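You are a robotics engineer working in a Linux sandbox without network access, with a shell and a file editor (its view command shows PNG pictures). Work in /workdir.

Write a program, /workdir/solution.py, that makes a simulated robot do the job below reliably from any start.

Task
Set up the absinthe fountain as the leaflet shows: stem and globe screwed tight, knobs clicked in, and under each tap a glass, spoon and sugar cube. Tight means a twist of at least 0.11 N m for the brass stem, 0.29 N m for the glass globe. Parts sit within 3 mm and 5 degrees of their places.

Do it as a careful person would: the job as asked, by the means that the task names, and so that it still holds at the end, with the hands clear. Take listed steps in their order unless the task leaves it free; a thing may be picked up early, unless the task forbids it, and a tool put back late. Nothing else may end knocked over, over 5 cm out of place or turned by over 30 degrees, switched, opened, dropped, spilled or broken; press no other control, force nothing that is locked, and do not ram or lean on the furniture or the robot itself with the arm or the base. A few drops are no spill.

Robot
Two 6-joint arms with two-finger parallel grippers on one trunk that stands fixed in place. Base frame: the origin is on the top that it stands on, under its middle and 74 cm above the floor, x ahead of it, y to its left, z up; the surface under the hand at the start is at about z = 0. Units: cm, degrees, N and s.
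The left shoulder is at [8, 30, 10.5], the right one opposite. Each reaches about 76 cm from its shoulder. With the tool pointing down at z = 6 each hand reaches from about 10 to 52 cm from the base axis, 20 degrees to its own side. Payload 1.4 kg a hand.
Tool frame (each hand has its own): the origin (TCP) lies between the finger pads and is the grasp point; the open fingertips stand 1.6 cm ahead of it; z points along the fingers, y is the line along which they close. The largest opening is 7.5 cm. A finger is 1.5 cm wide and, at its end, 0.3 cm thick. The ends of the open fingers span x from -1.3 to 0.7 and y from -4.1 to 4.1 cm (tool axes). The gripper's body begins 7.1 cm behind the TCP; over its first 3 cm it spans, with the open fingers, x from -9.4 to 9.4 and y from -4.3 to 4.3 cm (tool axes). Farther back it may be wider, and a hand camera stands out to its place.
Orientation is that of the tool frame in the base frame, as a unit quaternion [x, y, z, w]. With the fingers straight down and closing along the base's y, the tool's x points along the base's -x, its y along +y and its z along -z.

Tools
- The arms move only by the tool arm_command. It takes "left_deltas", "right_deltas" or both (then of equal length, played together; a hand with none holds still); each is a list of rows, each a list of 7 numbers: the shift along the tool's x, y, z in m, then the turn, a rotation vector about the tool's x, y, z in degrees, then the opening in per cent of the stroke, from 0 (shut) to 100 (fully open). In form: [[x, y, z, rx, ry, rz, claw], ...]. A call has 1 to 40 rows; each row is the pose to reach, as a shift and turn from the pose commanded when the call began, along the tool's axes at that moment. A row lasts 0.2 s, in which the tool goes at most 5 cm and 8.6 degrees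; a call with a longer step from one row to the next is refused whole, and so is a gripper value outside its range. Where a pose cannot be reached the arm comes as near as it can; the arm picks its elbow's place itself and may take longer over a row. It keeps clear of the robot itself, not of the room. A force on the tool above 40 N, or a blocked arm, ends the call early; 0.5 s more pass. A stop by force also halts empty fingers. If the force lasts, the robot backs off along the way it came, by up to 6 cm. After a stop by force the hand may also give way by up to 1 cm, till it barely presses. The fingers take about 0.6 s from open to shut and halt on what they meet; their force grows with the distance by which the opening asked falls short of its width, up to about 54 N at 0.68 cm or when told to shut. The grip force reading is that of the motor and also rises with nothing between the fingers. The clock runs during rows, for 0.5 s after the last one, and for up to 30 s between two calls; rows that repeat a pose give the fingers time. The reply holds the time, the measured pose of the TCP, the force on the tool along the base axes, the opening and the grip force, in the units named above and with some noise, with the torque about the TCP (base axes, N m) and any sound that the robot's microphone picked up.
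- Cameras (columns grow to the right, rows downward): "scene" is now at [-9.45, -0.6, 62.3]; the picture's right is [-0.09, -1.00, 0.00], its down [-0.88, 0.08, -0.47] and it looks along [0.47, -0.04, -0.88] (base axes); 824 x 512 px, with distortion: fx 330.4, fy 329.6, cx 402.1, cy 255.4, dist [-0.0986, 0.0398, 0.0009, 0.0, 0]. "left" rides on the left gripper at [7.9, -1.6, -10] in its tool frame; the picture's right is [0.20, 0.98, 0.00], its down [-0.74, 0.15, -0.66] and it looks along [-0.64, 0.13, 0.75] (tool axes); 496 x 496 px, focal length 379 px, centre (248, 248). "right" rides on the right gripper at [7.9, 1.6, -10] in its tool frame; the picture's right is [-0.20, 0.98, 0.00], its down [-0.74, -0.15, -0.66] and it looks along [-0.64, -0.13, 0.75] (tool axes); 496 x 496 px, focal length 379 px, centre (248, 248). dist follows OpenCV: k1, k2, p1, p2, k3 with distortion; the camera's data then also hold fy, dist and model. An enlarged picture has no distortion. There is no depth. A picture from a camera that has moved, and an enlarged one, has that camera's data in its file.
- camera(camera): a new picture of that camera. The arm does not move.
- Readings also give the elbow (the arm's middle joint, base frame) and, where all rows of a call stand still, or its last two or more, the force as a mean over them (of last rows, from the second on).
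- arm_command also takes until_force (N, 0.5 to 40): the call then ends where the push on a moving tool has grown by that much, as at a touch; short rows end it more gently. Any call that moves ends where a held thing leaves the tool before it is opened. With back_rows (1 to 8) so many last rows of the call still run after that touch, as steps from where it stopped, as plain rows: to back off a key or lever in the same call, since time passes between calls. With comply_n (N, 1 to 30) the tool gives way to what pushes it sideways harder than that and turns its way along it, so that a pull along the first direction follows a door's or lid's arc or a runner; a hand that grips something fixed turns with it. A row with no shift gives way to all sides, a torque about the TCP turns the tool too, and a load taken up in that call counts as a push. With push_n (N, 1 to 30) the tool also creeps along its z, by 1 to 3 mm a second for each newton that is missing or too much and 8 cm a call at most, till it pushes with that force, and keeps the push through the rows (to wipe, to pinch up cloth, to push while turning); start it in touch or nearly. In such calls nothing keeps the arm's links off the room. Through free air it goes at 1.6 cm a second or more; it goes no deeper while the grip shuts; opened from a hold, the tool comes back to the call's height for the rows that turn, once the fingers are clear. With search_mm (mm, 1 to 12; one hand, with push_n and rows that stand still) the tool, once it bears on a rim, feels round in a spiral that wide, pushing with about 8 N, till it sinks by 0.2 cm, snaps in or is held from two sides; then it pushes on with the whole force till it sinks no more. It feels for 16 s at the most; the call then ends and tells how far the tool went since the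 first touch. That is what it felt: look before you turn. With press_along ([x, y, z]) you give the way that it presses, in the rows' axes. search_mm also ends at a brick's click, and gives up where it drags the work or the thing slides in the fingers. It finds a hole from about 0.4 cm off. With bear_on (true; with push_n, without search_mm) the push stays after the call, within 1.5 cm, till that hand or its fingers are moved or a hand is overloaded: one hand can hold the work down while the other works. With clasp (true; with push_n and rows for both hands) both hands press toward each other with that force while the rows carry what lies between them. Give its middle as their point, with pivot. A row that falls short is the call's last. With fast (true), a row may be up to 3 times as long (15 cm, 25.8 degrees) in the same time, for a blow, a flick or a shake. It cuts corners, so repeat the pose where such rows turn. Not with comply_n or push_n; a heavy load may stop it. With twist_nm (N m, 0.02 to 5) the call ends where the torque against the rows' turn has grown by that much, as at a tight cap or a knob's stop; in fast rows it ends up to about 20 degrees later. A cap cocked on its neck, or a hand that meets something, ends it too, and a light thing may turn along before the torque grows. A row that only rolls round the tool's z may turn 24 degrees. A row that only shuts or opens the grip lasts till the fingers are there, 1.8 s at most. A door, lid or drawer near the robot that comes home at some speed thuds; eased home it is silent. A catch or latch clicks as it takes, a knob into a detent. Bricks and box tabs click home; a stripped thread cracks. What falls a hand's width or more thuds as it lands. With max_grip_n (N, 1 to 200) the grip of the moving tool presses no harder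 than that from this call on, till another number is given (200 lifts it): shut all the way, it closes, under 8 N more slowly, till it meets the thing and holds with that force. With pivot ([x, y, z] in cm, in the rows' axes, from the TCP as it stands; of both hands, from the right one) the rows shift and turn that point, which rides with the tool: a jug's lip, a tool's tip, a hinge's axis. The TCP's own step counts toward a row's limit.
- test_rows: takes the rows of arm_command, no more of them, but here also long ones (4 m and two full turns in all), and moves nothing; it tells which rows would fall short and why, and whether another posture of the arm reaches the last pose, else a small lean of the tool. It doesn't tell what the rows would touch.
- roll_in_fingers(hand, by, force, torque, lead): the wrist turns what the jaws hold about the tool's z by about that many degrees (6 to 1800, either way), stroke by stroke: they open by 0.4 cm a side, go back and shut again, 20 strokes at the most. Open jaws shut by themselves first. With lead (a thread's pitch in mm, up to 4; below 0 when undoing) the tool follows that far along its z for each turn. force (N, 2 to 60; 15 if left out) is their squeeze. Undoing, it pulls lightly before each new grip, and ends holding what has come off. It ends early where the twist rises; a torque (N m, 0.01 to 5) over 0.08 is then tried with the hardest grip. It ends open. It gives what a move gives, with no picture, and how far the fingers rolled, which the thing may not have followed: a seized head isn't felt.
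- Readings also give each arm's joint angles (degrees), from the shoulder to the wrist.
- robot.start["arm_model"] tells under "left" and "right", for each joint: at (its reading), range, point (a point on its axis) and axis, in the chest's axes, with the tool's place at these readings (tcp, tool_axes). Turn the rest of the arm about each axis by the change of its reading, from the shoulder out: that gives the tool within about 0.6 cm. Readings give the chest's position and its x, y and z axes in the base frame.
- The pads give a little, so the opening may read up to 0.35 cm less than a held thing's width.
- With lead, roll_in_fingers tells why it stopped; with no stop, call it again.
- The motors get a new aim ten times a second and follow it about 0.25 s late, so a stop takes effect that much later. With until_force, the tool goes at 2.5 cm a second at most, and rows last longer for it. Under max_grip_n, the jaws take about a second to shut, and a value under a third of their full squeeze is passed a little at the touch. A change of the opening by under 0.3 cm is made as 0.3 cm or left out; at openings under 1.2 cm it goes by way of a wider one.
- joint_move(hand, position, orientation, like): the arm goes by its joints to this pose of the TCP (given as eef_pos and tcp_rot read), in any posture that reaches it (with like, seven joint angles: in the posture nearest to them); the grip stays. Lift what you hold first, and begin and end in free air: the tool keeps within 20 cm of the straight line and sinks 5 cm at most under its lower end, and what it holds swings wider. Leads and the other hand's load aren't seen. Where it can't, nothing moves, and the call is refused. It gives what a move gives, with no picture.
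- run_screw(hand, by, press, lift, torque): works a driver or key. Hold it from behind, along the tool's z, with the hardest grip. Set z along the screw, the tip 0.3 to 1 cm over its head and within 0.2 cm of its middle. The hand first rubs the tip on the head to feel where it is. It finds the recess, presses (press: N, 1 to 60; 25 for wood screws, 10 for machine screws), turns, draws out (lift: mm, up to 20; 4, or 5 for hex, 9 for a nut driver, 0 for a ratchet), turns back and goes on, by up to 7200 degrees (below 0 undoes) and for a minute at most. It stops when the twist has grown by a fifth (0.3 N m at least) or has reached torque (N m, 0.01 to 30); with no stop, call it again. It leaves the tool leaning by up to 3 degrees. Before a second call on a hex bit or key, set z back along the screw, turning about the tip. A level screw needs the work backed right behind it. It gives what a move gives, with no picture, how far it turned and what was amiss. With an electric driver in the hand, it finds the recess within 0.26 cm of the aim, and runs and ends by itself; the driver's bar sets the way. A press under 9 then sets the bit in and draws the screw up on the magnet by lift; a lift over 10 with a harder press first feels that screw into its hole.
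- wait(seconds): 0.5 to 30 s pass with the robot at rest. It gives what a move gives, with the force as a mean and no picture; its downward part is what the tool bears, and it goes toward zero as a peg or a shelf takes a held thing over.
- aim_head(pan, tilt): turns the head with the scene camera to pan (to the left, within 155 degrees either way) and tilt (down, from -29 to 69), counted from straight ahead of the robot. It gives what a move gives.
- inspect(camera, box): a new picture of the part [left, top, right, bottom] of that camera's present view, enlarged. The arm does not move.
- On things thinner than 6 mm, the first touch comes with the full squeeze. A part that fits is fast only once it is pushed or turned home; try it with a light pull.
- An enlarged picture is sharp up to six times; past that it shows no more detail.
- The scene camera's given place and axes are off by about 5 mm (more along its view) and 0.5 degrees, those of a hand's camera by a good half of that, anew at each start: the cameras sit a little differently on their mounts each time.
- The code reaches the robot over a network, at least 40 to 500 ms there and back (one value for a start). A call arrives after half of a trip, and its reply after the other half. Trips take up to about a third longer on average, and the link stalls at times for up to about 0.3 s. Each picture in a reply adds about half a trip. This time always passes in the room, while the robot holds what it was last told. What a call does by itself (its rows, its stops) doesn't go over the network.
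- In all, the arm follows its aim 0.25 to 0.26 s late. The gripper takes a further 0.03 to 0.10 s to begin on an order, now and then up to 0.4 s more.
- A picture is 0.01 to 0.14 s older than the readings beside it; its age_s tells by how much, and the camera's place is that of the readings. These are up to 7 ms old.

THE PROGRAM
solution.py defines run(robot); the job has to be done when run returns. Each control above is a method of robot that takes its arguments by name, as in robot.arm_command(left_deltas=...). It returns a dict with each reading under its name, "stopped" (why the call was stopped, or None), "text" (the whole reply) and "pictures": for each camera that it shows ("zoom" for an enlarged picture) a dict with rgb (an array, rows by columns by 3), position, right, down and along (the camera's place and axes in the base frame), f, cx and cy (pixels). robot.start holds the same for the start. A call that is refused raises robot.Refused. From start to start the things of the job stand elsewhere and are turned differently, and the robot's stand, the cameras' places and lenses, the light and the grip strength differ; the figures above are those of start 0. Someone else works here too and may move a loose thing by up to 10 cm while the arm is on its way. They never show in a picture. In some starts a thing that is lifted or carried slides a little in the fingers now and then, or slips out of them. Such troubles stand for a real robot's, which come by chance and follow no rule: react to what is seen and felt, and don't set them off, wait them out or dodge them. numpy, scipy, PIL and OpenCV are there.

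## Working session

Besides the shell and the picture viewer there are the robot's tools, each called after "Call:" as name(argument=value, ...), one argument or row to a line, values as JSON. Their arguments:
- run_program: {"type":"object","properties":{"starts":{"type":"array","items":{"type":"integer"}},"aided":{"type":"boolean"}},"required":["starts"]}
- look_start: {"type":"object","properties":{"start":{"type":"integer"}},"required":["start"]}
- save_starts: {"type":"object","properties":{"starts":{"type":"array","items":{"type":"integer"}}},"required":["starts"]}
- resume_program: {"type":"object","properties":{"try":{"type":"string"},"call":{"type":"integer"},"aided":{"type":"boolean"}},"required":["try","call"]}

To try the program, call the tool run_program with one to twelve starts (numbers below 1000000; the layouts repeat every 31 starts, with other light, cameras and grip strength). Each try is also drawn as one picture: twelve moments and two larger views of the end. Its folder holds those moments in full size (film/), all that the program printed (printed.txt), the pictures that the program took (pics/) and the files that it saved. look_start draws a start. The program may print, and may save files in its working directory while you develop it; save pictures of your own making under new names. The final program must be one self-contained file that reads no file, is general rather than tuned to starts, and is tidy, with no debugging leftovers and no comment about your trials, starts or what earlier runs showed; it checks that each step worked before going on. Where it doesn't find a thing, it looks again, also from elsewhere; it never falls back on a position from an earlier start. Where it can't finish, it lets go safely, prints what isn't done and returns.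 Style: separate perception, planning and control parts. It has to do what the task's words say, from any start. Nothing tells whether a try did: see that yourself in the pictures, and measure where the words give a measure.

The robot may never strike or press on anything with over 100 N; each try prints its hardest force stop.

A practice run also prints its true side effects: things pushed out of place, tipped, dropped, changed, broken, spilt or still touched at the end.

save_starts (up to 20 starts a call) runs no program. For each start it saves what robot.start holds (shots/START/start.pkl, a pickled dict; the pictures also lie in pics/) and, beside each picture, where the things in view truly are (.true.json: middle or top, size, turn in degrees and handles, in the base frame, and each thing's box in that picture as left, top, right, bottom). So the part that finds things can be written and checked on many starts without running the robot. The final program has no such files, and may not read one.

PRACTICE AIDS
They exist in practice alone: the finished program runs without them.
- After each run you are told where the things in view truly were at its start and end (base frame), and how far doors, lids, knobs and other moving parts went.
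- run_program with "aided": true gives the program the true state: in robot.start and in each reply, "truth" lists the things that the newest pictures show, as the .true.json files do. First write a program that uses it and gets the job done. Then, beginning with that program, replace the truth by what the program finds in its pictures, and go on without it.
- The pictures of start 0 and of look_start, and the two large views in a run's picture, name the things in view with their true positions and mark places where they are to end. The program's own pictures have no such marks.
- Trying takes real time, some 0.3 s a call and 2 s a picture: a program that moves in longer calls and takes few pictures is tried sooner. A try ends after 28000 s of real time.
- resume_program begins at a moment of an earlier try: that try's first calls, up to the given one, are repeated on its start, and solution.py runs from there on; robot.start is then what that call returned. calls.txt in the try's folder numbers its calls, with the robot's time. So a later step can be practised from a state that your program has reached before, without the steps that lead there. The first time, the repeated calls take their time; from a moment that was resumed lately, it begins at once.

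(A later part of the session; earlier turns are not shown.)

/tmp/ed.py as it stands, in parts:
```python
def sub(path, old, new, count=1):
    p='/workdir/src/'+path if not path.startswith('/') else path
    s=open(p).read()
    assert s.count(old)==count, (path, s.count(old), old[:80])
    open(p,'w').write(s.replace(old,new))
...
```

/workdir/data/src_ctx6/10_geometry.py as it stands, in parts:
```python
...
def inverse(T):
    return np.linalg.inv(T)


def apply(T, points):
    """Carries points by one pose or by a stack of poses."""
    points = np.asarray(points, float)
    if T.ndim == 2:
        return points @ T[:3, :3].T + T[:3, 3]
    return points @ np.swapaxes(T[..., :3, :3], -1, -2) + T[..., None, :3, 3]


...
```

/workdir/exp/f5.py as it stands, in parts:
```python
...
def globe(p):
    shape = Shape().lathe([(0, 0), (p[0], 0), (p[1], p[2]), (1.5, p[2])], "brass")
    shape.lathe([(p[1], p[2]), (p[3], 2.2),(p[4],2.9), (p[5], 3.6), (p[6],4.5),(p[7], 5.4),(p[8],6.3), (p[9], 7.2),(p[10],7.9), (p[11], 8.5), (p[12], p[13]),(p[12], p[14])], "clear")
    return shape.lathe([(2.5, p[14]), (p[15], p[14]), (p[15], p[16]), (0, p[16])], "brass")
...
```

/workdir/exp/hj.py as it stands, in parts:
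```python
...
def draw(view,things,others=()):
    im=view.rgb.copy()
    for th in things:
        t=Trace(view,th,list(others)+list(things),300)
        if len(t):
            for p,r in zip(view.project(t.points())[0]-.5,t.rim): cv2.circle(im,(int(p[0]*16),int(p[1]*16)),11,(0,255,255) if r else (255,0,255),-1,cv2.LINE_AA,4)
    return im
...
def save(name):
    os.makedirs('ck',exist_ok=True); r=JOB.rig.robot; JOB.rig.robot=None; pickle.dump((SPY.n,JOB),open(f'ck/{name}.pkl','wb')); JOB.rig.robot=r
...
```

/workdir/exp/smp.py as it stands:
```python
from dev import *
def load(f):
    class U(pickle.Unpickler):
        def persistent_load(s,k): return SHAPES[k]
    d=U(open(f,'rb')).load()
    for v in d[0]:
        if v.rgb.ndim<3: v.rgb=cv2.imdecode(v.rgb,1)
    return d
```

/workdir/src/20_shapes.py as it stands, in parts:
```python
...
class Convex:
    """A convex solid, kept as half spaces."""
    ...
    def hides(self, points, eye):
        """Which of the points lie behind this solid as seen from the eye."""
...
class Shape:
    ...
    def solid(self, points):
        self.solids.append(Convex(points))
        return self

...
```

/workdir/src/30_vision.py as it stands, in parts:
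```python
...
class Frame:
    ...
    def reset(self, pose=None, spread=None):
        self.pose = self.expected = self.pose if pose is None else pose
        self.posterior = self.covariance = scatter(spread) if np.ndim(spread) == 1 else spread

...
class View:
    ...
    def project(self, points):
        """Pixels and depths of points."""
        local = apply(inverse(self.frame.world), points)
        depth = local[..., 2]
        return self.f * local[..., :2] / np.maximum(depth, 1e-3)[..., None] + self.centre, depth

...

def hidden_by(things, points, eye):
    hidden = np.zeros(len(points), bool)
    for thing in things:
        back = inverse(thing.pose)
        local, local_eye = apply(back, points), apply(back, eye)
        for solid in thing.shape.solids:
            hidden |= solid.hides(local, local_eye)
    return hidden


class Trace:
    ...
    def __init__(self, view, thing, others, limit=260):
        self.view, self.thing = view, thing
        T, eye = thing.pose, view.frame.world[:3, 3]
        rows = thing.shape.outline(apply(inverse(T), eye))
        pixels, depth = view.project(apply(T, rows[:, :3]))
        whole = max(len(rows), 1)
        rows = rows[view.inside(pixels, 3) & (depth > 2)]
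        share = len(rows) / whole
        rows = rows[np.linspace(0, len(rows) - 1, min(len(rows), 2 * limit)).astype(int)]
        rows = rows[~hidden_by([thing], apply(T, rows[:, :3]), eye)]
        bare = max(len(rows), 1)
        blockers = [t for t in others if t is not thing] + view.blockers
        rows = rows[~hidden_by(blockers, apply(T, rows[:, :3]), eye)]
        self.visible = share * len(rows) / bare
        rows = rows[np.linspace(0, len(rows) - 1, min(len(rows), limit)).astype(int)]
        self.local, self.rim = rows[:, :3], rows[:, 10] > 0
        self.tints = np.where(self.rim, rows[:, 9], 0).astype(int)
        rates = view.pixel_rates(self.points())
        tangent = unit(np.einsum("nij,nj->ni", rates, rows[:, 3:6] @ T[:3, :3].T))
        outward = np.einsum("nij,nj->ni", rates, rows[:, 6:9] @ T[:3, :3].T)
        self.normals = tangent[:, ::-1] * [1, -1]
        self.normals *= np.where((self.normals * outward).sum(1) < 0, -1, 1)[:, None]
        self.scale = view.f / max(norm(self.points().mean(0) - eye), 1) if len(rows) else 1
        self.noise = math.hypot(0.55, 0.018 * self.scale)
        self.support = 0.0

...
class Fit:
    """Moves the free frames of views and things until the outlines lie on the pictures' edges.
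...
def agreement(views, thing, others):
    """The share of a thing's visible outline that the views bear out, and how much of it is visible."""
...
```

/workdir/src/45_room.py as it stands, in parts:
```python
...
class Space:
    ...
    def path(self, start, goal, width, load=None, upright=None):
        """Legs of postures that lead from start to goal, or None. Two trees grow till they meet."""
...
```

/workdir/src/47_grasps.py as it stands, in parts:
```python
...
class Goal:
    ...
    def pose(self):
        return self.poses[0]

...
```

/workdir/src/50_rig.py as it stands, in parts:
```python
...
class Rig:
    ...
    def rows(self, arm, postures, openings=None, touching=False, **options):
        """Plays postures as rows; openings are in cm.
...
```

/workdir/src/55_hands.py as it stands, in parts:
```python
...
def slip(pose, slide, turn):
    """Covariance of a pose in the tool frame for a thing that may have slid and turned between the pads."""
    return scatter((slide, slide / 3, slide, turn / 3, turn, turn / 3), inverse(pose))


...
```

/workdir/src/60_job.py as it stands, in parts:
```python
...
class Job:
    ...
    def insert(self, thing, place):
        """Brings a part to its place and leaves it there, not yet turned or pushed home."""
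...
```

View /workdir/pics/m.png

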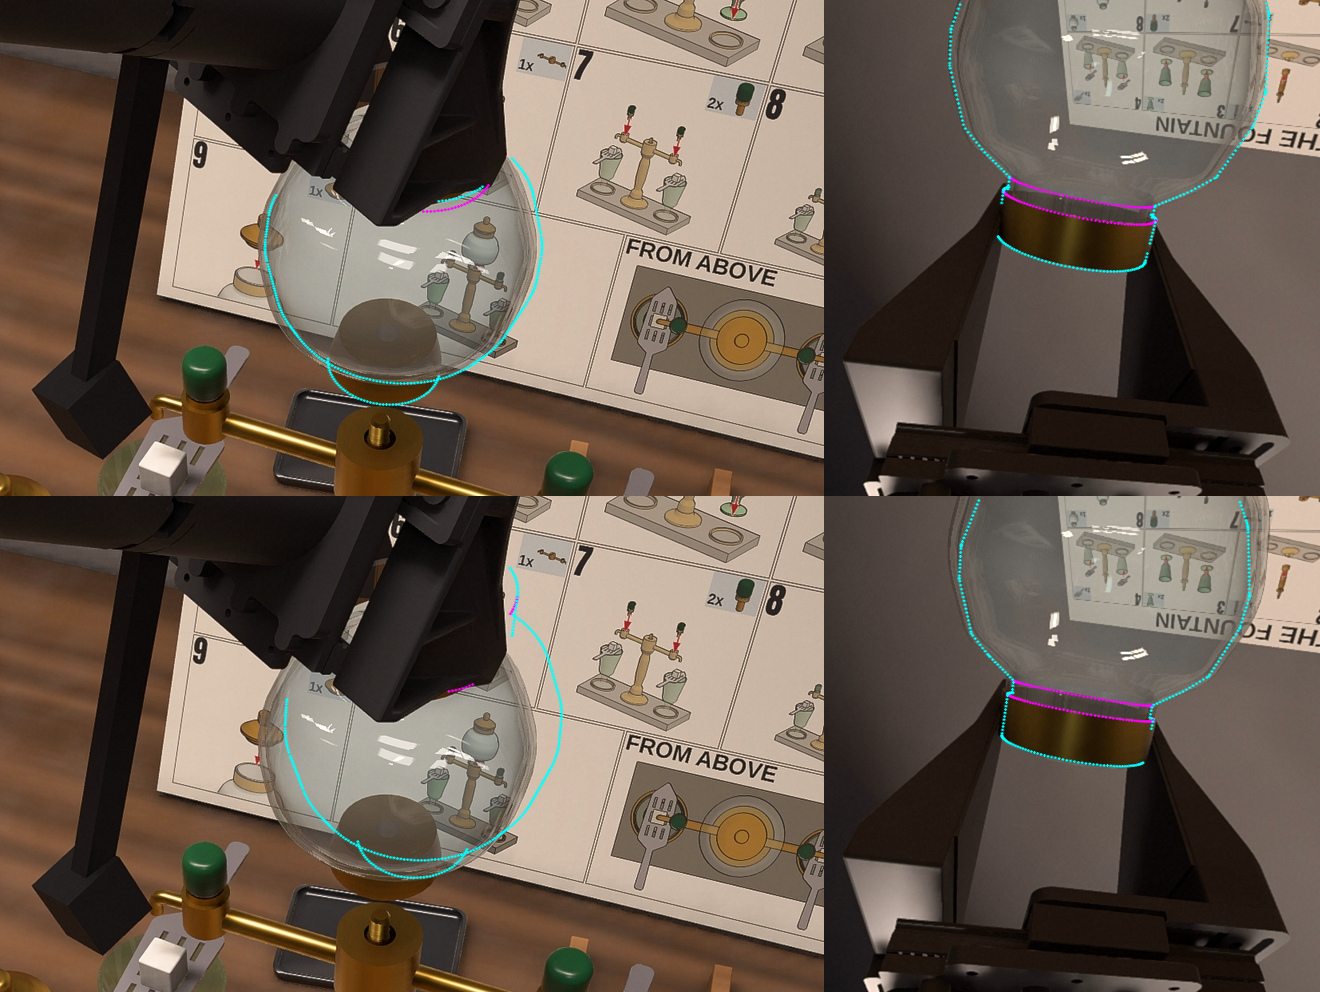

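```bash
cd /workdir && sed -n 1,330p src/20_shapes.py
```

```text
# ------------------------------------------------------------------------------------------------
# Shapes
# ------------------------------------------------------------------------------------------------

# How the inside of an outline differs from what lies round it, as weights on log(R, G, B).
TINTS = {
    "none": (0.0, 0.0, 0.0),
    "brass": (0.45, 0.45, -0.9),
    "green": (-0.75, 0.85, -0.1),
    "white": (0.0, 0.35, 0.65),
    "steel": (-0.7, 0.1, 0.9),
    "clear": (-0.8, 0.0, 0.8),
    "dark": (-0.6, -0.4, -0.1),
    "wood": (0.7, 0.4, -0.4),
}
TINT_INDEX = {name: i for i, name in enumerate(TINTS)}
TINT_TABLE = np.array(list(TINTS.values()))
COMPASS = unit([way for way in itertools.product((-1, 0, 1), repeat=3) if any(way)])


class Convex:
    """A convex solid, kept as half spaces."""

    def __init__(self, points):
        hull = ConvexHull(points)
        self.corners = hull.points[hull.vertices]
        self.planes = np.unique(hull.equations.round(4), axis=0)
        bevels = np.column_stack([COMPASS, -(self.corners @ COMPASS.T).max(0)])
        self.bevelled = np.vstack([self.planes, bevels]).T
        self.centre = (self.corners.min(0) + self.corners.max(0)) / 2
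        self.radius = norm(self.corners - self.centre).max()

    def hides(self, points, eye):
        """Which of the points lie behind this solid as seen from the eye."""
        rays = eye - points
        along = np.clip(((self.centre - points) * rays).sum(1) / (rays * rays).sum(1), 0, 1)
        hidden = norm(points + along[:, None] * rays - self.centre) < self.radius
        if hidden.any():
            height = points[hidden] @ self.planes[:, :3].T + self.planes[:, 3] + 0.03
            rate = rays[hidden] @ self.planes[:, :3].T
            rate[np.abs(rate) < 1e-9] = 1e-9
            enter = np.where(rate < 0, -height / rate, 0).max(1)
            leave = np.where(rate > 0, -height / rate, 1).min(1)
            hidden[hidden] = np.maximum(enter, 0) < np.minimum(leave, 1)
        return hidden


def box_corners(x, y, z):
    return np.array(list(itertools.product(x, y, z)), float)


def rod(a, b, radius, far_radius=None, sides=10):
    """Corners of a many-sided rod from a to b."""
    a, b = np.array(a, float), np.array(b, float)
    axis = unit(b - a)
    u = unit(np.cross(axis, [1, 0, 0] if abs(axis[0]) < 0.9 else [0, 1, 0]))
    angle = np.arange(sides) * 2 * np.pi / sides
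    ring = np.outer(np.cos(angle), u) + np.outer(np.sin(angle), np.cross(axis, u))
    return np.vstack([a + radius * ring, b + (radius if far_radius is None else far_radius) * ring])


class Shape:
    """A rigid shape: its edges, its turned surfaces and the convex solids that fill it."""

    def __init__(self, spacing=0.12):
        self.spacing = spacing
        self.edges = np.zeros((0, 14))   # point, tangent, two face normals, tint, kind
        self.lathes = []
        self.solids = []

    def _add_edges(self, points, tangent, first, second, tint, kind):
        columns = [np.broadcast_to(c, points.shape) for c in (points, tangent, first, second)]
        tail = np.broadcast_to([TINT_INDEX[tint], kind], (len(points), 2))
        self.edges = np.vstack([self.edges, np.hstack(columns + [tail])])

    def _add_line(self, a, b, first, second, tint, kind):
        count = round(norm(b - a) / self.spacing)
        if count:
            share = (np.arange(count)[:, None] + 0.5) / count
            self._add_edges(a + share * (b - a), unit(b - a), first, second, tint, kind)

    def solid(self, points):
        self.solids.append(Convex(points))
        return self

    def lathe(self, profile, tint, at=np.eye(4), filled=True, ends=True):
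        """A turned surface. The (radius, height) profile runs upward along the outside."""
        profile = np.array(profile, float)
        self.lathes.append((profile, at, TINT_INDEX[tint]))
        steps = unit(np.diff(profile, axis=0))
        normals = np.column_stack([steps[:, 1], -steps[:, 0]])
        for i in range(1, len(profile) - 1) if ends else ():
            (radius, height), before, after = profile[i], normals[i - 1], normals[i]
            convex = before[0] * after[1] - before[1] * after[0] > 0
            sharp = before @ after < math.cos(math.radians(50))
            angle = np.linspace(0, 2 * np.pi, max(12, int(6.3 * radius / self.spacing)), False)
            out = np.column_stack([np.cos(angle), np.sin(angle), 0 * angle])
            turned = [v @ at[:3, :3].T for v in (np.cross(UP, out), before[0] * out + before[1] * UP,
                                                 after[0] * out + after[1] * UP)]
            if convex or sharp:
                self._add_edges(apply(at, radius * out + height * UP), *turned, tint,
                                convex + 2 * sharp)
        for (r0, z0), (r1, z1) in zip(profile, profile[1:]) if filled else ():
            if z1 > z0 + 0.05:
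                self.solid(apply(at, rod([0, 0, z0], [0, 0, z1], max(r0, 0.01), max(r1, 0.01), 12)))
        return self

    def plate(self, outline, low, high, tint):
        """A flat piece with a counter-clockwise outline, or a slot with a clockwise one."""
        ring = np.column_stack([outline, np.zeros(len(outline))])
        sides = np.cross(unit(np.roll(ring, -1, 0) - ring), UP)
        for a, b, side, before in zip(ring, np.roll(ring, -1, 0), sides, np.roll(sides, 1, 0)):
            self._add_line(a + high * UP, b + high * UP, side, UP, tint, 3)
            self._add_line(a + low * UP, b + low * UP, side, -UP, tint, 3)
            self._add_line(a + low * UP, a + high * UP, side, before, tint, 3)
        return self

    def block(self, points, tint):
        """The convex body round the points."""
        hull = ConvexHull(points)
        for i, (corners, others) in enumerate(zip(hull.simplices, hull.neighbors)):
            for k, j in enumerate(others):
                first, second = hull.equations[i, :3], hull.equations[j, :3]
                if j > i and first @ second < 0.9999:
                    a, b = hull.points[np.delete(corners, k)]
                    self._add_line(a, b, first, second, tint, 1 + 2 * (first @ second < 0.6))
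        return self.solid(points)

    def loft(self, sections, tint):
        """A body through counter-clockwise cross sections, given from its root to its free end."""
        sections = np.array(sections, float)
        for low, high in zip(sections, sections[1:]):
            across = np.roll(low + high, -1, 0) - (low + high)
            sides = unit(np.cross(across, high - low + np.roll(high - low, -1, 0)))
            for a, b, side, before in zip(low, high, sides, np.roll(sides, 1, 0)):
                self._add_line(a, b, side, before, tint, 1)
            self.solid(np.vstack([low, high]))
        for a, b, side in zip(high, np.roll(high, -1, 0), sides):
            self._add_line(a, b, side, UP, tint, 1)
        return self

    def corners(self):
        return np.vstack([solid.corners for solid in self.solids])

    def bounds(self):
        return np.array([self.corners.min(0), self.corners.max(0)])

    def skin(self):
        """Points spread thinly through the shape."""
        points = np.vstack([self.corners] + [(s.corners[:, None] * k + s.corners * (1 - k)).reshape(-1, 3)
                                             for s in self.solids for k in (0.25, 0.5)])
        cell = max(0.8, min(self.bounds[1] - self.bounds[0]) / 4)
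        return points[np.unique(np.round(points / cell), axis=0, return_index=True)[1]]

    def distance(self, points):
        """From points to the shape; never more than the true distance, and below zero inside."""
        return np.min([(points @ s.bevelled[:3] + s.bevelled[3]).max(-1) for s in self.solids], 0)

    def outline(self, eye):
        """Edges as seen from the eye: points, tangents, outward ways, tints, and which are rims."""
        e = self.edges
        sight = eye - e[:, :3]
        first, second = (sight * e[:, 6:9]).sum(1) > 0, (sight * e[:, 9:12]).sum(1) > 0
        rim = (first != second) & (e[:, 13] % 2 == 1)
        keep = rim | (first & second & (e[:, 13] >= 2))
        e = e[keep]
        rows = [np.column_stack([e[:, :6], e[:, 6:9] + e[:, 9:12], e[:, 12], rim[keep]])]
        for profile, at, tint in self.lathes:
            x, y, z = apply(inverse(at), eye)
            for a, b in zip(profile, profile[1:]):
                count = round(norm(b - a) / self.spacing)
                nr, nz = unit([b[1] - a[1], a[0] - b[0]])
                if not count or nr < 0.05:
                    continue
                cosine = (a[0] - nz / nr * (z - a[1])) / max(math.hypot(x, y), 1e-6)
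                for side in (1, -1) if abs(cosine) < 1 else ():
                    angle = math.atan2(y, x) + side * math.acos(cosine)
                    plane = np.array([[math.cos(angle), math.sin(angle), 0], UP]) @ at[:3, :3].T
                    row = np.empty((count, 11))
                    share = (np.arange(count)[:, None] + 0.5) / count
                    row[:, :3] = (a + share * (b - a)) @ plane + at[:3, 3]
                    row[:, 3:] = [*(unit(b - a) @ plane), *(np.array([nr, nz]) @ plane), tint, 1]
                    rows.append(row)
        return np.vstack(rows)


def mirrored(half):
    """Counter-clockwise outline from its right half, given from the bottom up."""
    return half + [(-x, y) for x, y in reversed(half)]


def rounded_box(x, y, z, radius):
    inner = box_corners(*[(a + radius, b - radius) for a, b in (x, y, z)])
    return (inner[:, None] + radius * COMPASS).reshape(-1, 3)


SLAB_TOP, BOSS_TOP, STUD_TOP = 2.12, 4.0, 5.1  # heights on the base
RING_X = 9.8                                   # rings, from the base's middle
STEM_COLLAR, STEM_TOP = 12.25, 16.3
HUB_HEIGHT, SOCKET_X, SOCKET_TOP = 3.0, 7.5, 2.4
KNOB_PIN, KNOB_HEIGHT = 1.4, 3.6
GLASS_HEIGHT, GLOBE_HEIGHT, LID_PLUG = 10.05, 11.2, 0.7
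SPOON_THICKNESS, CUBE_SIZE = 0.2, 1.6
REST_HEIGHT, DISH_FLOOR = 1.6, 0.4


def base_shape():
    top = SLAB_TOP
    shape = Shape(0.2).block(rounded_box((-14, 14), (-5.75, 5.75), (0.3, top), 0.2), "white")
    shape.lathe([(0, top), (3.58, top), (3.58, 2.4), (1.82, 3.18), (1.6, BOSS_TOP), (0, BOSS_TOP)], "brass")
    shape.lathe([(0.35, BOSS_TOP), (0.35, STUD_TOP), (0, STUD_TOP)], "brass")
    for x in (-RING_X, RING_X):
        shape.lathe([(2.9, top), (3.2, top), (3.2, 2.5), (2.9, 2.5), (2.9, top), (3.2, top)], "brass",
                    shift(x, 0, 0), filled=False)
    return shape


def stem_shape():
    return Shape().lathe([(0, 0), (1.58, 0), (1.49, 1.35), (0.89, 2.25), (1.22, 5.1), (1.21, 9.5),
                          (0.88, 11.05), (1.47, 11.77), (1.47, STEM_COLLAR), (0.58, STEM_COLLAR),
                          (0.58, 15.1), (0.36, 15.25), (0.36, STEM_TOP), (0, STEM_TOP)], "brass")


def crossarm_shape():
    shape = Shape().lathe([(0, 0), (1.64, 0), (1.64, HUB_HEIGHT), (0.61, HUB_HEIGHT), (0.61, 2.5)], "brass")
    for turn in (rot_z(0), rot_z(180)):
        shape.lathe([(0, 0.2), (0.55, 0.2), (0.99, 0.6), (0.99, SOCKET_TOP), (0.46, SOCKET_TOP),
                     (0.46, 2)], "brass", turn @ shift(SOCKET_X, 0, 0))
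        tube = turn @ shift(0, 0, 1.2) @ rot_y(90)
        shape.lathe([(0.48, 1.6), (0.48, SOCKET_X - 1)], "brass", tube, ends=False)
        shape.lathe([(0.28, SOCKET_X + 1), (0.28, 9.5)], "brass", tube, ends=False)
        shape.lathe([(0, 0.25), (0.28, 0.25), (0.28, 0.9)], "brass", turn @ shift(RING_X, 0, 0))
    return shape


def knob_shape():
    shape = Shape(0.06)
    shape.lathe([(0, 0), (0.28, 0), (0.38, 0.17), (0.38, KNOB_PIN), (0.78, KNOB_PIN), (0.78, 1.8),
                 (0.7, 1.8)], "brass")
    return shape.lathe([(0.7, 1.8), (0.87, 2.15), (0.86, 3.3), (0.65, 3.55), (0, KNOB_HEIGHT)], "green")


def glass_shape():
    return Shape().lathe([(0, 0), (2.48, 0), (2.48, 0.3), (0.76, 0.92), (0.72, 2.5), (1.18, 3.3),
                          (1.87, 4.1), (2.1, 5.5), (2.5, 7.8), (2.9, GLASS_HEIGHT),
                          (0, GLASS_HEIGHT)], "green")


def globe_shape():
    shape = Shape().lathe([(0, 0), (2.12, 0), (1.9, 1.6), (1.5, 1.6)], "brass")
    shape.lathe([(1.9, 1.6), (3.1, 2.2), (3.9, 2.9), (4.3, 3.6), (4.77, 5.4), (4.72, 6.3), (4.15, 7.9),
                 (3.5, 8.5), (2.54, 9.2), (2.54, 9.7)], "clear")
    return shape.lathe([(2.5, 9.7), (2.68, 9.7), (2.68, GLOBE_HEIGHT), (0, GLOBE_HEIGHT)], "brass")


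def lid_shape():
    return Shape(0.1).lathe([(0, 0), (2.22, 0), (2.22, LID_PLUG), (2.8, LID_PLUG), (2.8, 1.0),
                             (1.7, 1.7), (0.5, 2.1), (0.78, 2.55), (0.75, 3.5), (0.54, 3.8), (0, 3.8)],
                            "brass")


def spoon_shape():
    """The origin is under the middle of the slots; the tip points along y."""
    handle = [(0.3, -8.92), (0.54, -8.6), (0.4, -4.0)]
    blade = [(0.4, -4.0), (1.7, -3.1), (1.78, -2.7), (1.52, 2.4), (1.35, 2.8), (0.15, 4.17)]
    shape = Shape(0.1).plate(mirrored(handle + blade[1:]), 0, SPOON_THICKNESS, "steel")
    for x, y in itertools.product((-0.9, 0, 0.9), (-1.8, -0.1, 1.6)):
        slot = [(x - 0.13, y - 0.6), (x - 0.13, y + 0.6), (x + 0.13, y + 0.6), (x + 0.13, y - 0.6)]
        shape.plate(slot, SPOON_THICKNESS - 0.01, SPOON_THICKNESS, "none")
    for half in (handle, blade):
        shape.solid([(x, y, z) for x, y in mirrored(half) for z in (0, SPOON_THICKNESS)])
    return shape


def cube_shape():
    return Shape(0.08).block(box_corners((-0.78, 0.78), (-0.78, 0.78), (0.02, 1.58)), "white")


def rest_shape():
    shape = Shape(0.15).block(box_corners((-3.4, 3.4), (-0.5, 0.5), (0, 0.8)), "wood")
    for x in (-3.9, 3.9):
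        shape.block(box_corners((x - 0.5, x + 0.5), (-4.8, 4.8), (0, REST_HEIGHT)), "wood")
    return shape


def dish_shape():
    half = [(4.3, -3.35), (4.75, -3.2), (4.95, -2.7), (4.95, 2.7), (4.75, 3.2), (4.3, 3.35)]
    shape = Shape(0.15).plate(mirrored(half), 0.1, 0.7, "dark")
    shape.solid([(x, y, z) for x, y in mirrored(half) for z in (0.1, DISH_FLOOR)])
    for side in (1, -1):
        shape.solid(box_corners((-4.3, 4.3), (2.9 * side, 3.35 * side), (0.1, 0.7)))
        shape.solid(box_corners((4.5 * side, 4.95 * side), (-2.7, 2.7), (0.1, 0.7)))
    return shape


def leaflet_shape():
    """The board faces toward -x; the origin is under the middle of its lower edge."""
    shape = Shape(0.5).block([(x, y, z) for x, z in ((0, 0.2), (0.2, 0.1), (12.4, 26.5), (12.6, 26.4))
                              for y in (-21, 21)], "white")
    return shape.solid([(x, y, z) for x, z in ((1, 0), (19.3, 0), (13, 26)) for y in (-20.8, 20.8)])


def pick_block_shape():
    shape = Shape(0.25).block(box_corners((-10, 10), (-2.25, 2.25), (0, 2.6)), "wood")
    return shape.solid(box_corners((-9, 9), (-0.9, 0.9), (2.6, 13.2)))


SHAPES = {"base": base_shape(), "stem": stem_shape(), "crossarm": crossarm_shape(),
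          "knob": knob_shape(), "glass": glass_shape(), "globe": globe_shape(), "lid": lid_shape(),
          "spoon": spoon_shape(), "cube": cube_shape(), "rest": rest_shape(), "dish": dish_shape(),
          "block": Shape(0.15).block(box_corners((-5, 5), (-1.8, 1.8), (0, 2)), "wood"),
          "stand": Shape(0.3).block(box_corners((-13.5, 13.5), (-3.5, 3.5), (0, 3.2)), "dark"),
          "leaflet": leaflet_shape(), "pick block": pick_block_shape()}

PARTS = {"stem": 1, "glass": 2, "spoon": 2, "cube": 2, "crossarm": 1, "knob": 2, "globe": 1, "lid": 1}

# The turns about its axis that leave each thing looking the same; round things go by ten degrees.
TURNS = {kind: rot_z(np.arange(0, 360, {"stem": 10, "glass": 10, "knob": 10, "globe": 10, "lid": 10, "cube": 90,
                                        "spoon": 360, "leaflet": 360}.get(kind, 180))) for kind in SHAPES}


def resting_poses(shape, leans):
    """Poses in which a shape lies on the table, on the faces of its hull nearest to these leans."""
    planes, poses = ConvexHull(shape.corners).equations, []
    for degrees in leans:
```

```bash
cd /workdir && cp -r src data/src_ctx7 && cat exp/ed.py 2>/dev/null | head -20; cat py; ./py - <<'E'
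from ed import *
sub('20_shapes.py','''    """A convex solid, kept as half spaces."""

    def __init__(self, points):
        hull = ConvexHull(points)
''','''    """A convex solid, kept as half spaces."""

    def __init__(self, points, clear=False):
        hull, self.clear = ConvexHull(points), clear
''')
sub('20_shapes.py','''    def solid(self, points):
        self.solids.append(Convex(points))''','''    def solid(self, points, clear=False):
        self.solids.append(Convex(points, clear))''')
sub('20_shapes.py','''max(r0, 0.01), max(r1, 0.01), 12)))''','''max(r0, 0.01), max(r1, 0.01), 12)), tint == "clear")''')
sub('30_vision.py','''def hidden_by(things, points, eye):
    hidden''','''def hidden_by(things, points, eye, through_glass=False):
    hidden''')
sub('30_vision.py','''            hidden |= solid.hides(local, local_eye)''','''            if not (through_glass and solid.clear):
                hidden |= solid.hides(local, local_eye)''')
sub('30_vision.py','''hidden_by([thing], apply(T, rows[:, :3]), eye)]''','''hidden_by([thing], apply(T, rows[:, :3]), eye, True)]''')
E
./py - <<'E'
import sys; sys.path.insert(0,'exp')
from smp import *
ims=[]
fs=sorted(glob.glob('runs/046*/smp/*globe.pkl')); print(len(fs))
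for f in fs:
    views,thing,others,spread,tr,held=load(f)
    p0=thing.frame.pose
    s=f'{f[5:21]} {held} '+' '.join('%.2f/%.2f'%agreement([v],thing,others) for v in views)+f' {thing.middle-tr}'
    thing.frame.reset(p0,spread); F=Fit([(v,thing) for v in views],others)
    print(s,'->',' '.join('%.2f'%agreement([v],thing,others)[0] for v in views),thing.middle-tr)
    if any(k in f for k in('2/smp/0588','2/smp/0584')) or ('start0' in f and len(ims)<2 and not held): ims.append(np.hstack([draw(views[0],[thing],others)[:496],draw(views[-1],[thing],others)[:496,:496]]))
Image.fromarray(np.vstack(ims[1:4])).save('pics/m.png')
E
```

```text
def sub(path, old, new, count=1):
    p='/workdir/src/'+path if not path.startswith('/') else path
    s=open(p).read()
    assert s.count(old)==count, (path, s.count(old), old[:80])
    open(p,'w').write(s.replace(old,new))
def between(path, a, b, new):
    p='/workdir/src/'+path if not path.startswith('/') else path
    s=open(p).read()
    assert s.count(a)==1, (path,s.count(a),a)
    i=s.index(a); j=s.index(b,i+1) if b else len(s)
    open(p,'w').write(s[:i]+new+s[j:])
#!/bin/bash
PYTHONPATH=$PYTHONPATH:/workdir:/workdir/exp exec python "$@"
42
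046_start0/smp/0 True 0.39/0.53 0.50/0.58 [ 0.44 -0.02  0.02] -> 0.47 0.53 [ 0.57 -0.27  0.03]
046_start0/smp/0 True 0.52/0.57 0.47/0.58 [ 0.11 -0.16 -0.02] -> 0.50 0.52 [ 0.08 -0.18  0.02]
046_start0/smp/0 True 0.46/0.58 0.46/0.59 [ 0.06 -0.03  0.05] -> 0.51 0.54 [ 0.09 -0.08  0.09]
046_start0/smp/0 True 0.46/0.57 0.45/0.59 [0.1  0.02 0.13] -> 0.52 0.54 [ 0.1  -0.03  0.18]
046_start0/smp/0 True 0.50/0.58 0.44/0.59 [-0.05  0.01  0.18] -> 0.51 0.54 [-0.06 -0.    0.21]
046_start0/smp/0 False 0.51/0.43 0.65/0.53 [-0.02 -0.03  0.15] -> 0.52 0.70 [-0.01 -0.08  0.17]
046_start0/smp/0 False 0.54/0.81 0.68/0.34 [-0.01 -0.01  0.18] -> 0.52 0.74 [-0.01 -0.04  0.19]
046_start0/smp/0 False 0.54/0.80 [-0.01 -0.01  0.24] -> 0.55 [-0.03 -0.03  0.32]
046_start1/smp/0 True 0.52/0.56 0.64/0.55 [ 0.41 -0.18 -0.01] -> 0.56 0.64 [ 0.37 -0.17 -0.  ]
046_start1/smp/0 True 0.59/0.61 0.54/0.55 [-0.02 -0.07  0.01] -> 0.64 0.38 [-0.18  0.03  0.32]
046_start1/smp/0 True 0.60/0.62 0.57/0.55 [-0.1  -0.03  0.12] -> 0.62 0.56 [-0.11 -0.01  0.12]
046_start1/smp/0 False 0.62/0.56 0.67/0.57 [ 0.01 -0.    0.04] -> 0.64 0.68 [ 0.01 -0.01  0.07]
046_start1/smp/0 False 0.60/0.82 0.67/0.31 [-0.   -0.    0.14] -> 0.62 0.71 [-0.02  0.04  0.18]
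046_start1/smp/0 False 0.60/0.84 [-0.    0.    0.15] -> 0.65 [0.02 0.01 0.13]
046_start2/smp/0 True 0.64/0.56 0.57/0.57 [-0.02  0.23  0.02] -> 0.63 0.63 [-0.01  0.24  0.05]
046_start2/smp/0 True 0.20/0.60 0.47/0.55 [ 0.55 -0.4   0.35] -> 0.48 0.48 [ 0.09 -0.07  0.11]
046_start2/smp/0 True 0.19/0.61 0.48/0.55 [ 0.58 -0.29  0.27] -> 0.54 0.52 [0.08 0.05 0.15]
046_start2/smp/0 True 0.18/0.61 0.47/0.55 [ 0.56 -0.37  0.26] -> 0.53 0.47 [-0.08  0.02  0.12]
046_start2/smp/0 True 0.21/0.60 0.51/0.55 [ 0.56 -0.19  0.28] -> 0.57 0.25 [ 0.12  0.35 -0.26]
046_start2/smp/0 True 0.23/0.59 0.51/0.55 [ 0.62 -0.21  0.33] -> 0.53 0.48 [0.   0.18 0.21]
046_start2/smp/0 True 0.21/0.59 0.51/0.55 [ 0.54 -0.29  0.28] -> 0.46 0.30 [-0.16  0.23  0.08]
046_start2/smp/0 True 0.55/0.61 0.59/0.56 [ 0.07  0.09 -0.01] -> 0.58 0.61 [ 0.11  0.14 -0.02]
046_start2/smp/0 True 0.56/0.59 0.58/0.56 [ 0.06  0.12 -0.01] -> 0.60 0.62 [ 0.09  0.19 -0.02]
046_start2/smp/0 True 0.54/0.59 0.59/0.55 [ 0.08  0.12 -0.06] -> 0.57 0.61 [ 0.09  0.12 -0.07]
046_start2/smp/0 False 0.51/0.85 0.58/0.51 [0.01 0.03 0.02] -> 0.63 0.63 [-0.02  0.1   0.03]
046_start2/smp/0 False 0.56/0.85 0.57/0.36 [-0.01  0.06  0.08] -> 0.61 0.70 [-0.08  0.11  0.1 ]
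046_start2/smp/0 False 0.58/0.85 [-0.01  0.07  0.06] -> 0.62 [-0.01  0.1   0.05]
046_start4/smp/0 True 0.59/0.55 0.51/0.57 [ 0.88 -0.14  0.26] -> 0.68 0.55 [ 0.88 -0.14  0.24]
046_start4/smp/0 True 0.17/0.55 0.48/0.58 [ 0.29 -0.72  0.16] -> 0.58 0.52 [-0.01 -0.13  0.07]
046_start4/smp/0 True 0.19/0.59 0.32/0.56 [ 0.33 -1.18  0.03] -> 0.55 0.58 [ 0.08 -0.12  0.12]
046_start4/smp/0 True 0.58/0.62 0.56/0.53 [-0.08 -0.1   0.1 ] -> 0.58 0.56 [-0.06 -0.11  0.11]
046_start4/smp/0 True 0.58/0.62 0.55/0.53 [-0.03 -0.11  0.09] -> 0.60 0.57 [-0.01 -0.12  0.09]
046_start4/smp/0 False 0.56/0.75 0.54/0.52 [0.02 0.01 0.  ] -> 0.60 0.64 [ 0.04 -0.02  0.04]
046_start4/smp/0 False 0.58/0.89 0.68/0.34 [ 0.02 -0.01  0.05] -> 0.62 0.71 [ 0.01 -0.04  0.09]
046_start4/smp/0 False 0.61/0.89 [ 0.01 -0.01  0.05] -> 0.63 [ 0.02 -0.02  0.07]
046_start5/smp/0 True 0.65/0.54 0.50/0.53 [0.05 0.18 0.05] -> 0.63 0.56 [0.09 0.2  0.07]
046_start5/smp/0 True 0.63/0.47 0.59/0.53 [-0.03  0.15 -0.03] -> 0.64 0.60 [-0.03  0.17 -0.02]
046_start5/smp/0 True 0.64/0.46 0.55/0.53 [-0.06  0.1  -0.03] -> 0.63 0.59 [-0.04  0.13 -0.02]
046_start5/smp/0 True 0.61/0.47 0.54/0.53 [-0.01  0.15 -0.01] -> 0.61 0.60 [0.03 0.17 0.02]
046_start5/smp/0 False 0.43/0.70 0.59/0.59 [-0.    0.04  0.14] -> 0.59 0.72 [-0.08  0.04  0.15]
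046_start5/smp/0 False 0.53/0.88 0.51/0.36 [-0.02  0.07  0.14] -> 0.62 0.71 [-0.07  0.08  0.1 ]
046_start5/smp/0 False 0.54/0.85 [-0.02  0.07  0.13] -> 0.62 [0.   0.1  0.04]
```

View /workdir/pics/m.png

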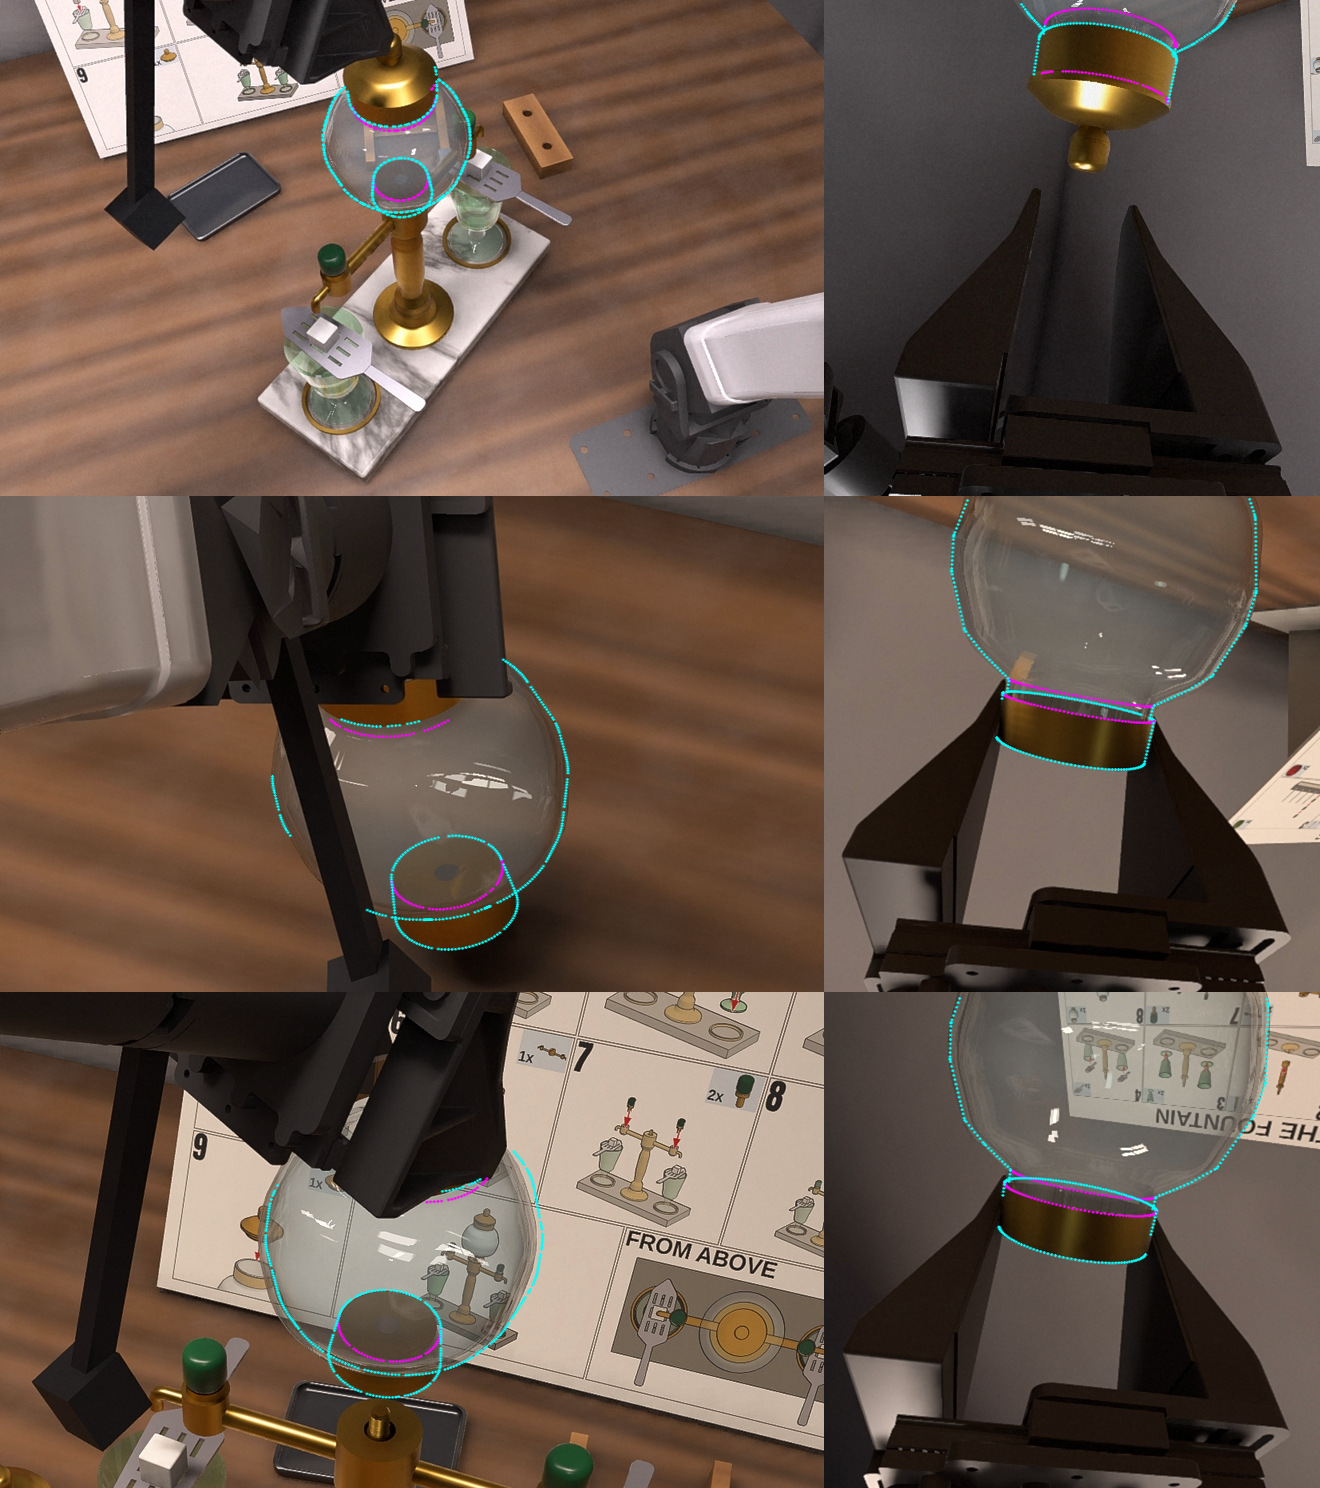

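```bash
cd /workdir && ./py - <<'E'
import sys; sys.path.insert(0,'exp')
from smp import *
ims=[]
fs=sorted(glob.glob('runs/046*/smp/*cube.pkl')); print(len(fs))
for f in fs:
    views,thing,others,spread,tr,held=load(f)
    if not held: continue
    p0=thing.frame.pose; m=lambda: apply(thing.frame.pose,[0,0,.8])
    true_local=apply(inverse(thing.frame.parent.world),tr)
    s=f'{f[14:15]} {f[20:24]} '+' '.join('%.2f/%.2f'%agreement([v],thing,others) for v in views)+f' true {true_local} est {m()}'
    thing.frame.reset(p0,slip(p0,.3,4)); F=Fit([(views[-1],thing)],others)
    print(s,'-> %.2f'%agreement(views[-1:],thing,others)[0],m(),'ax',thing.frame.pose[:3,2])
    c=views[-1].project(thing.middle)[0].astype(int)
    ims.append(draw(views[-1],[thing],others,3)[3*c[1]-130:3*c[1]+130,3*c[0]-110:3*c[0]+110])
ims=ims[::3][:12]; Image.fromarray(np.vstack([np.hstack(ims[:6]),np.hstack(ims[6:])])).save('pics/m.png')
E
```

```text
137
0 0361 0.85/0.22 0.78/0.84 true [0.32 0.1  1.53] est [ 0.11 -0.04  1.5 ] -> 0.80 [ 0.1  -0.09  1.5 ] ax [-0.57 -0.03 -0.82]
0 0364 0.80/0.56 0.53/0.90 true [0.06 0.08 1.53] est [ 0.08 -0.07  1.46] -> 0.66 [ 0.11 -0.11  1.37] ax [-0.55 -0.02 -0.84]
0 0371 0.81/0.56 0.52/0.83 true [ 0.05 -0.    1.55] est [ 0.05 -0.09  1.48] -> 0.67 [ 0.02 -0.14  1.49] ax [-0.54 -0.02 -0.84]
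0 0378 0.80/0.56 0.58/0.83 true [0.05 0.03 1.55] est [ 0.04 -0.1   1.5 ] -> 0.65 [-0.25 -0.12  1.08] ax [-0.55 -0.01 -0.84]
0 0383 0.74/0.56 0.55/0.83 true [ 0.08 -0.03  1.59] est [ 0.04 -0.11  1.51] -> 0.64 [-0.25 -0.13  1.07] ax [-0.55 -0.   -0.83]
0 0405 0.85/0.61 0.75/0.69 true [0.2  0.24 1.62] est [0.15 0.06 1.42] -> 0.77 [0.26 0.1  1.27] ax [-0.44 -0.01 -0.9 ]
0 0408 0.73/0.34 0.63/0.66 true [-0.02  0.16  1.62] est [-0.01  0.03  1.58] -> 0.67 [-0.04  0.05  1.48] ax [-0.35  0.02 -0.94]
0 0415 0.71/0.34 0.74/0.66 true [-0.02  0.14  1.58] est [-0.01  0.03  1.54] -> 0.73 [0.06 0.07 1.36] ax [-0.36 -0.01 -0.93]
1 0318 0.84/0.54 0.85/0.68 true [0.05 0.01 1.48] est [ 0.07 -0.09  1.29] -> 0.89 [ 0.09 -0.14  1.26] ax [-0.22  0.   -0.98]
1 0322 0.58/0.28 0.72/0.72 true [-0.02 -0.24  1.42] est [ 0.01 -0.04  1.38] -> 0.75 [-0.04  0.05  1.48] ax [-0.23  0.   -0.97]
1 0326 0.69/0.26 0.69/0.85 true [-0.05 -0.19  1.33] est [ 0.02 -0.    1.34] -> 0.79 [0.05 0.08 1.29] ax [-0.21  0.   -0.98]
1 0346 0.88/0.50 0.60/0.77 true [-0.03 -0.02  1.94] est [0.21 0.01 1.9 ] -> 0.65 [ 0.18 -0.03  1.98] ax [-0.23  0.   -0.97]
1 0349 0.78/0.38 0.57/0.77 true [ 0.13 -0.06  1.94] est [ 0.16 -0.01  1.9 ] -> 0.57 [ 0.2  -0.02  1.78] ax [-0.2  -0.01 -0.98]
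1 0356 0.75/0.37 0.64/0.77 true [ 0.18 -0.    1.86] est [ 0.16 -0.02  1.9 ] -> 0.73 [ 0.09 -0.06  2.02] ax [-0.24 -0.01 -0.97]
2 0314 0.00/0.00 0.77/0.83 true [-0.27 -0.22  1.56] est [-0.09  0.13  1.45] -> 0.82 [-0.11  0.16  1.49] ax [-0.21 -0.01 -0.98]
2 0317 0.62/0.41 0.67/0.84 true [-0.1  -0.03  1.46] est [-0.06  0.13  1.39] -> 0.72 [-0.23  0.15  1.69] ax [-0.23 -0.02 -0.97]
2 0323 0.76/0.37 0.67/0.82 true [-0.09 -0.09  1.41] est [-0.13  0.12  1.54] -> 0.75 [-0.24  0.12  1.73] ax [-0.24 -0.02 -0.97]
2 0329 0.65/0.38 0.69/0.83 true [-0.07 -0.09  1.5 ] est [-0.14  0.12  1.55] -> 0.73 [-0.25  0.12  1.72] ax [-0.23 -0.02 -0.97]
2 0349 0.68/0.44 0.81/0.84 true [ 0.08 -0.13  1.41] est [-0.07  0.04  1.41] -> 0.84 [-0.05  0.08  1.37] ax [-0.21 -0.02 -0.98]
2 0352 0.46/0.26 0.80/0.86 true [0.08 0.21 1.3 ] est [0.07 0.03 1.35] -> 0.83 [0.07 0.1  1.37] ax [-0.23 -0.   -0.97]
2 0359 0.68/0.27 0.77/0.86 true [ 0.09 -0.05  1.33] est [-0.    0.05  1.43] -> 0.79 [0.04 0.08 1.4 ] ax [-0.23 -0.01 -0.97]
2 0366 0.66/0.26 0.79/0.87 true [0.02 0.04 1.42] est [0.07 0.04 1.37] -> 0.82 [0.03 0.04 1.42] ax [-0.23  0.   -0.97]
2 0373 0.65/0.27 0.80/0.88 true [ 0.08 -0.04  1.37] est [0.07 0.04 1.35] -> 0.79 [0.01 0.09 1.42] ax [-0.23 -0.01 -0.97]
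2 0380 0.64/0.27 0.79/0.85 true [ 0.09 -0.01  1.32] est [0.07 0.02 1.35] -> 0.85 [ 0.07 -0.02  1.35] ax [-0.23  0.   -0.97]
4 0298 0.86/0.49 0.74/0.77 true [0.03 0.23 1.47] est [-0.06  0.01  1.59] -> 0.76 [-0.08  0.03  1.62] ax [-0.26 -0.01 -0.97]
4 0301 0.72/0.56 0.66/0.69 true [0.04 0.07 1.68] est [-0.08  0.03  1.65] -> 0.69 [-0.13  0.04  1.72] ax [-0.24  0.   -0.97]
4 0307 0.71/0.58 0.72/0.66 true [0.07 0.1  1.66] est [-0.06  0.06  1.64] -> 0.74 [0.09 0.13 1.37] ax [-0.2   0.   -0.98]
4 0327 0.85/0.30 0.87/0.76 true [0.15 0.03 1.75] est [ 0.08 -0.    1.48] -> 0.86 [ 0.13 -0.02  1.41] ax [-0.23  0.01 -0.97]
4 0331 0.76/0.09 0.76/0.75 true [ 0.07 -0.02  1.64] est [ 0.05 -0.01  1.53] -> 0.77 [ 0.01 -0.02  1.59] ax [-0.24  0.02 -0.97]
4 0338 0.00/0.00 0.81/0.76 true [ 0.08 -0.06  1.57] est [ 0.07 -0.01  1.53] -> 0.81 [ 0.1  -0.01  1.5 ] ax [-0.23  0.02 -0.97]
4 0345 0.00/0.00 0.81/0.74 true [ 0.06 -0.1   1.61] est [ 0.07 -0.01  1.53] -> 0.81 [ 0.07 -0.02  1.52] ax [-0.24  0.02 -0.97]
5 0331 0.77/0.42 0.78/0.91 true [-0.03 -0.06  1.61] est [0.03 0.07 1.57] -> 0.79 [0.03 0.07 1.55] ax [-0.17 -0.   -0.99]
5 0334 0.68/0.65 0.50/0.88 true [ 0.06 -0.1   1.62] est [ 0.03 -0.    1.63] -> 0.80 [ 0.02 -0.08  1.67] ax [-0.24 -0.01 -0.97]
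5 0340 0.67/0.67 0.78/0.69 true [ 0.07 -0.2   1.63] est [ 0.08 -0.08  1.59] -> 0.78 [ 0.07 -0.07  1.61] ax [-0.22 -0.   -0.98]
5 0347 0.65/0.67 0.80/0.69 true [ 0.07 -0.16  1.57] est [ 0.07 -0.08  1.57] -> 0.79 [ 0.09 -0.09  1.52] ax [-0.21 -0.02 -0.98]
5 0353 0.65/0.67 0.77/0.69 true [ 0.09 -0.14  1.59] est [ 0.08 -0.07  1.56] -> 0.80 [ 0.05 -0.05  1.6 ] ax [-0.22 -0.02 -0.98]
5 0370 0.31/0.07 0.69/0.96 true [0.17 0.12 1.42] est [0.14 0.01 1.41] -> 0.55 [-0.36  0.02  1.26] ax [-0.5  -0.02 -0.87]
5 0374 0.59/0.65 0.66/0.98 true [0.   0.12 1.57] est [0.02 0.06 1.52] -> 0.69 [-0.04  0.1   1.45] ax [-0.62 -0.02 -0.78]
5 0381 0.61/0.65 0.00/0.00 true [0.07 0.08 1.56] est [0.02 0.06 1.54] -> 0.00 [0.02 0.06 1.54] ax [-0.7  -0.01 -0.72]
6 0324 0.64/0.52 0.66/0.88 true [-0.02  0.16  1.3 ] est [-0.01  0.12  1.32] -> 0.62 [-0.06  0.11  0.68] ax [ 0.14 -0.02 -0.99]
6 0328 0.25/0.16 0.79/0.82 true [-0.19  0.02  1.34] est [-0.14  0.12  1.32] -> 0.83 [-0.24  0.13  1.38] ax [-0.24 -0.01 -0.97]
6 0335 0.54/0.25 0.79/0.80 true [-0.2   0.01  1.34] est [-0.26  0.13  1.39] -> 0.78 [-0.27  0.14  1.37] ax [-0.23 -0.01 -0.97]
6 0340 0.56/0.22 0.76/0.80 true [-0.19  0.14  1.44] est [-0.2   0.12  1.33] -> 0.76 [-0.26  0.13  1.39] ax [-0.24 -0.02 -0.97]
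6 0344 0.63/0.28 0.75/0.80 true [-0.1  -0.05  1.26] est [-0.29  0.13  1.43] -> 0.75 [-0.29  0.12  1.43] ax [-0.23 -0.02 -0.97]
6 0351 0.56/0.33 0.70/0.74 true [-0.08 -0.09  1.18] est [-0.41  0.14  1.55] -> 0.69 [-0.23  0.11  1.33] ax [-0.24  0.01 -0.97]
6 0358 0.52/0.36 0.74/0.74 true [-0.09 -0.02  1.3 ] est [-0.47  0.16  1.65] -> 0.70 [-0.26  0.11  1.37] ax [-0.24  0.01 -0.97]
6 0435 0.84/0.60 0.51/0.85 true [0.12 0.02 1.45] est [0.04 0.1  1.41] -> 0.62 [0.02 0.15 1.45] ax [-0.24 -0.02 -0.97]
6 0438 0.64/0.41 0.69/0.87 true [-0.03 -0.09  1.33] est [-0.05  0.09  1.44] -> 0.77 [-0.17  0.08  1.57] ax [-0.22 -0.03 -0.97]
6 0445 0.73/0.51 0.67/0.96 true [-0.05 -0.09  1.35] est [-0.07  0.06  1.44] -> 0.81 [-0.15  0.01  1.53] ax [-0.23 -0.03 -0.97]
```

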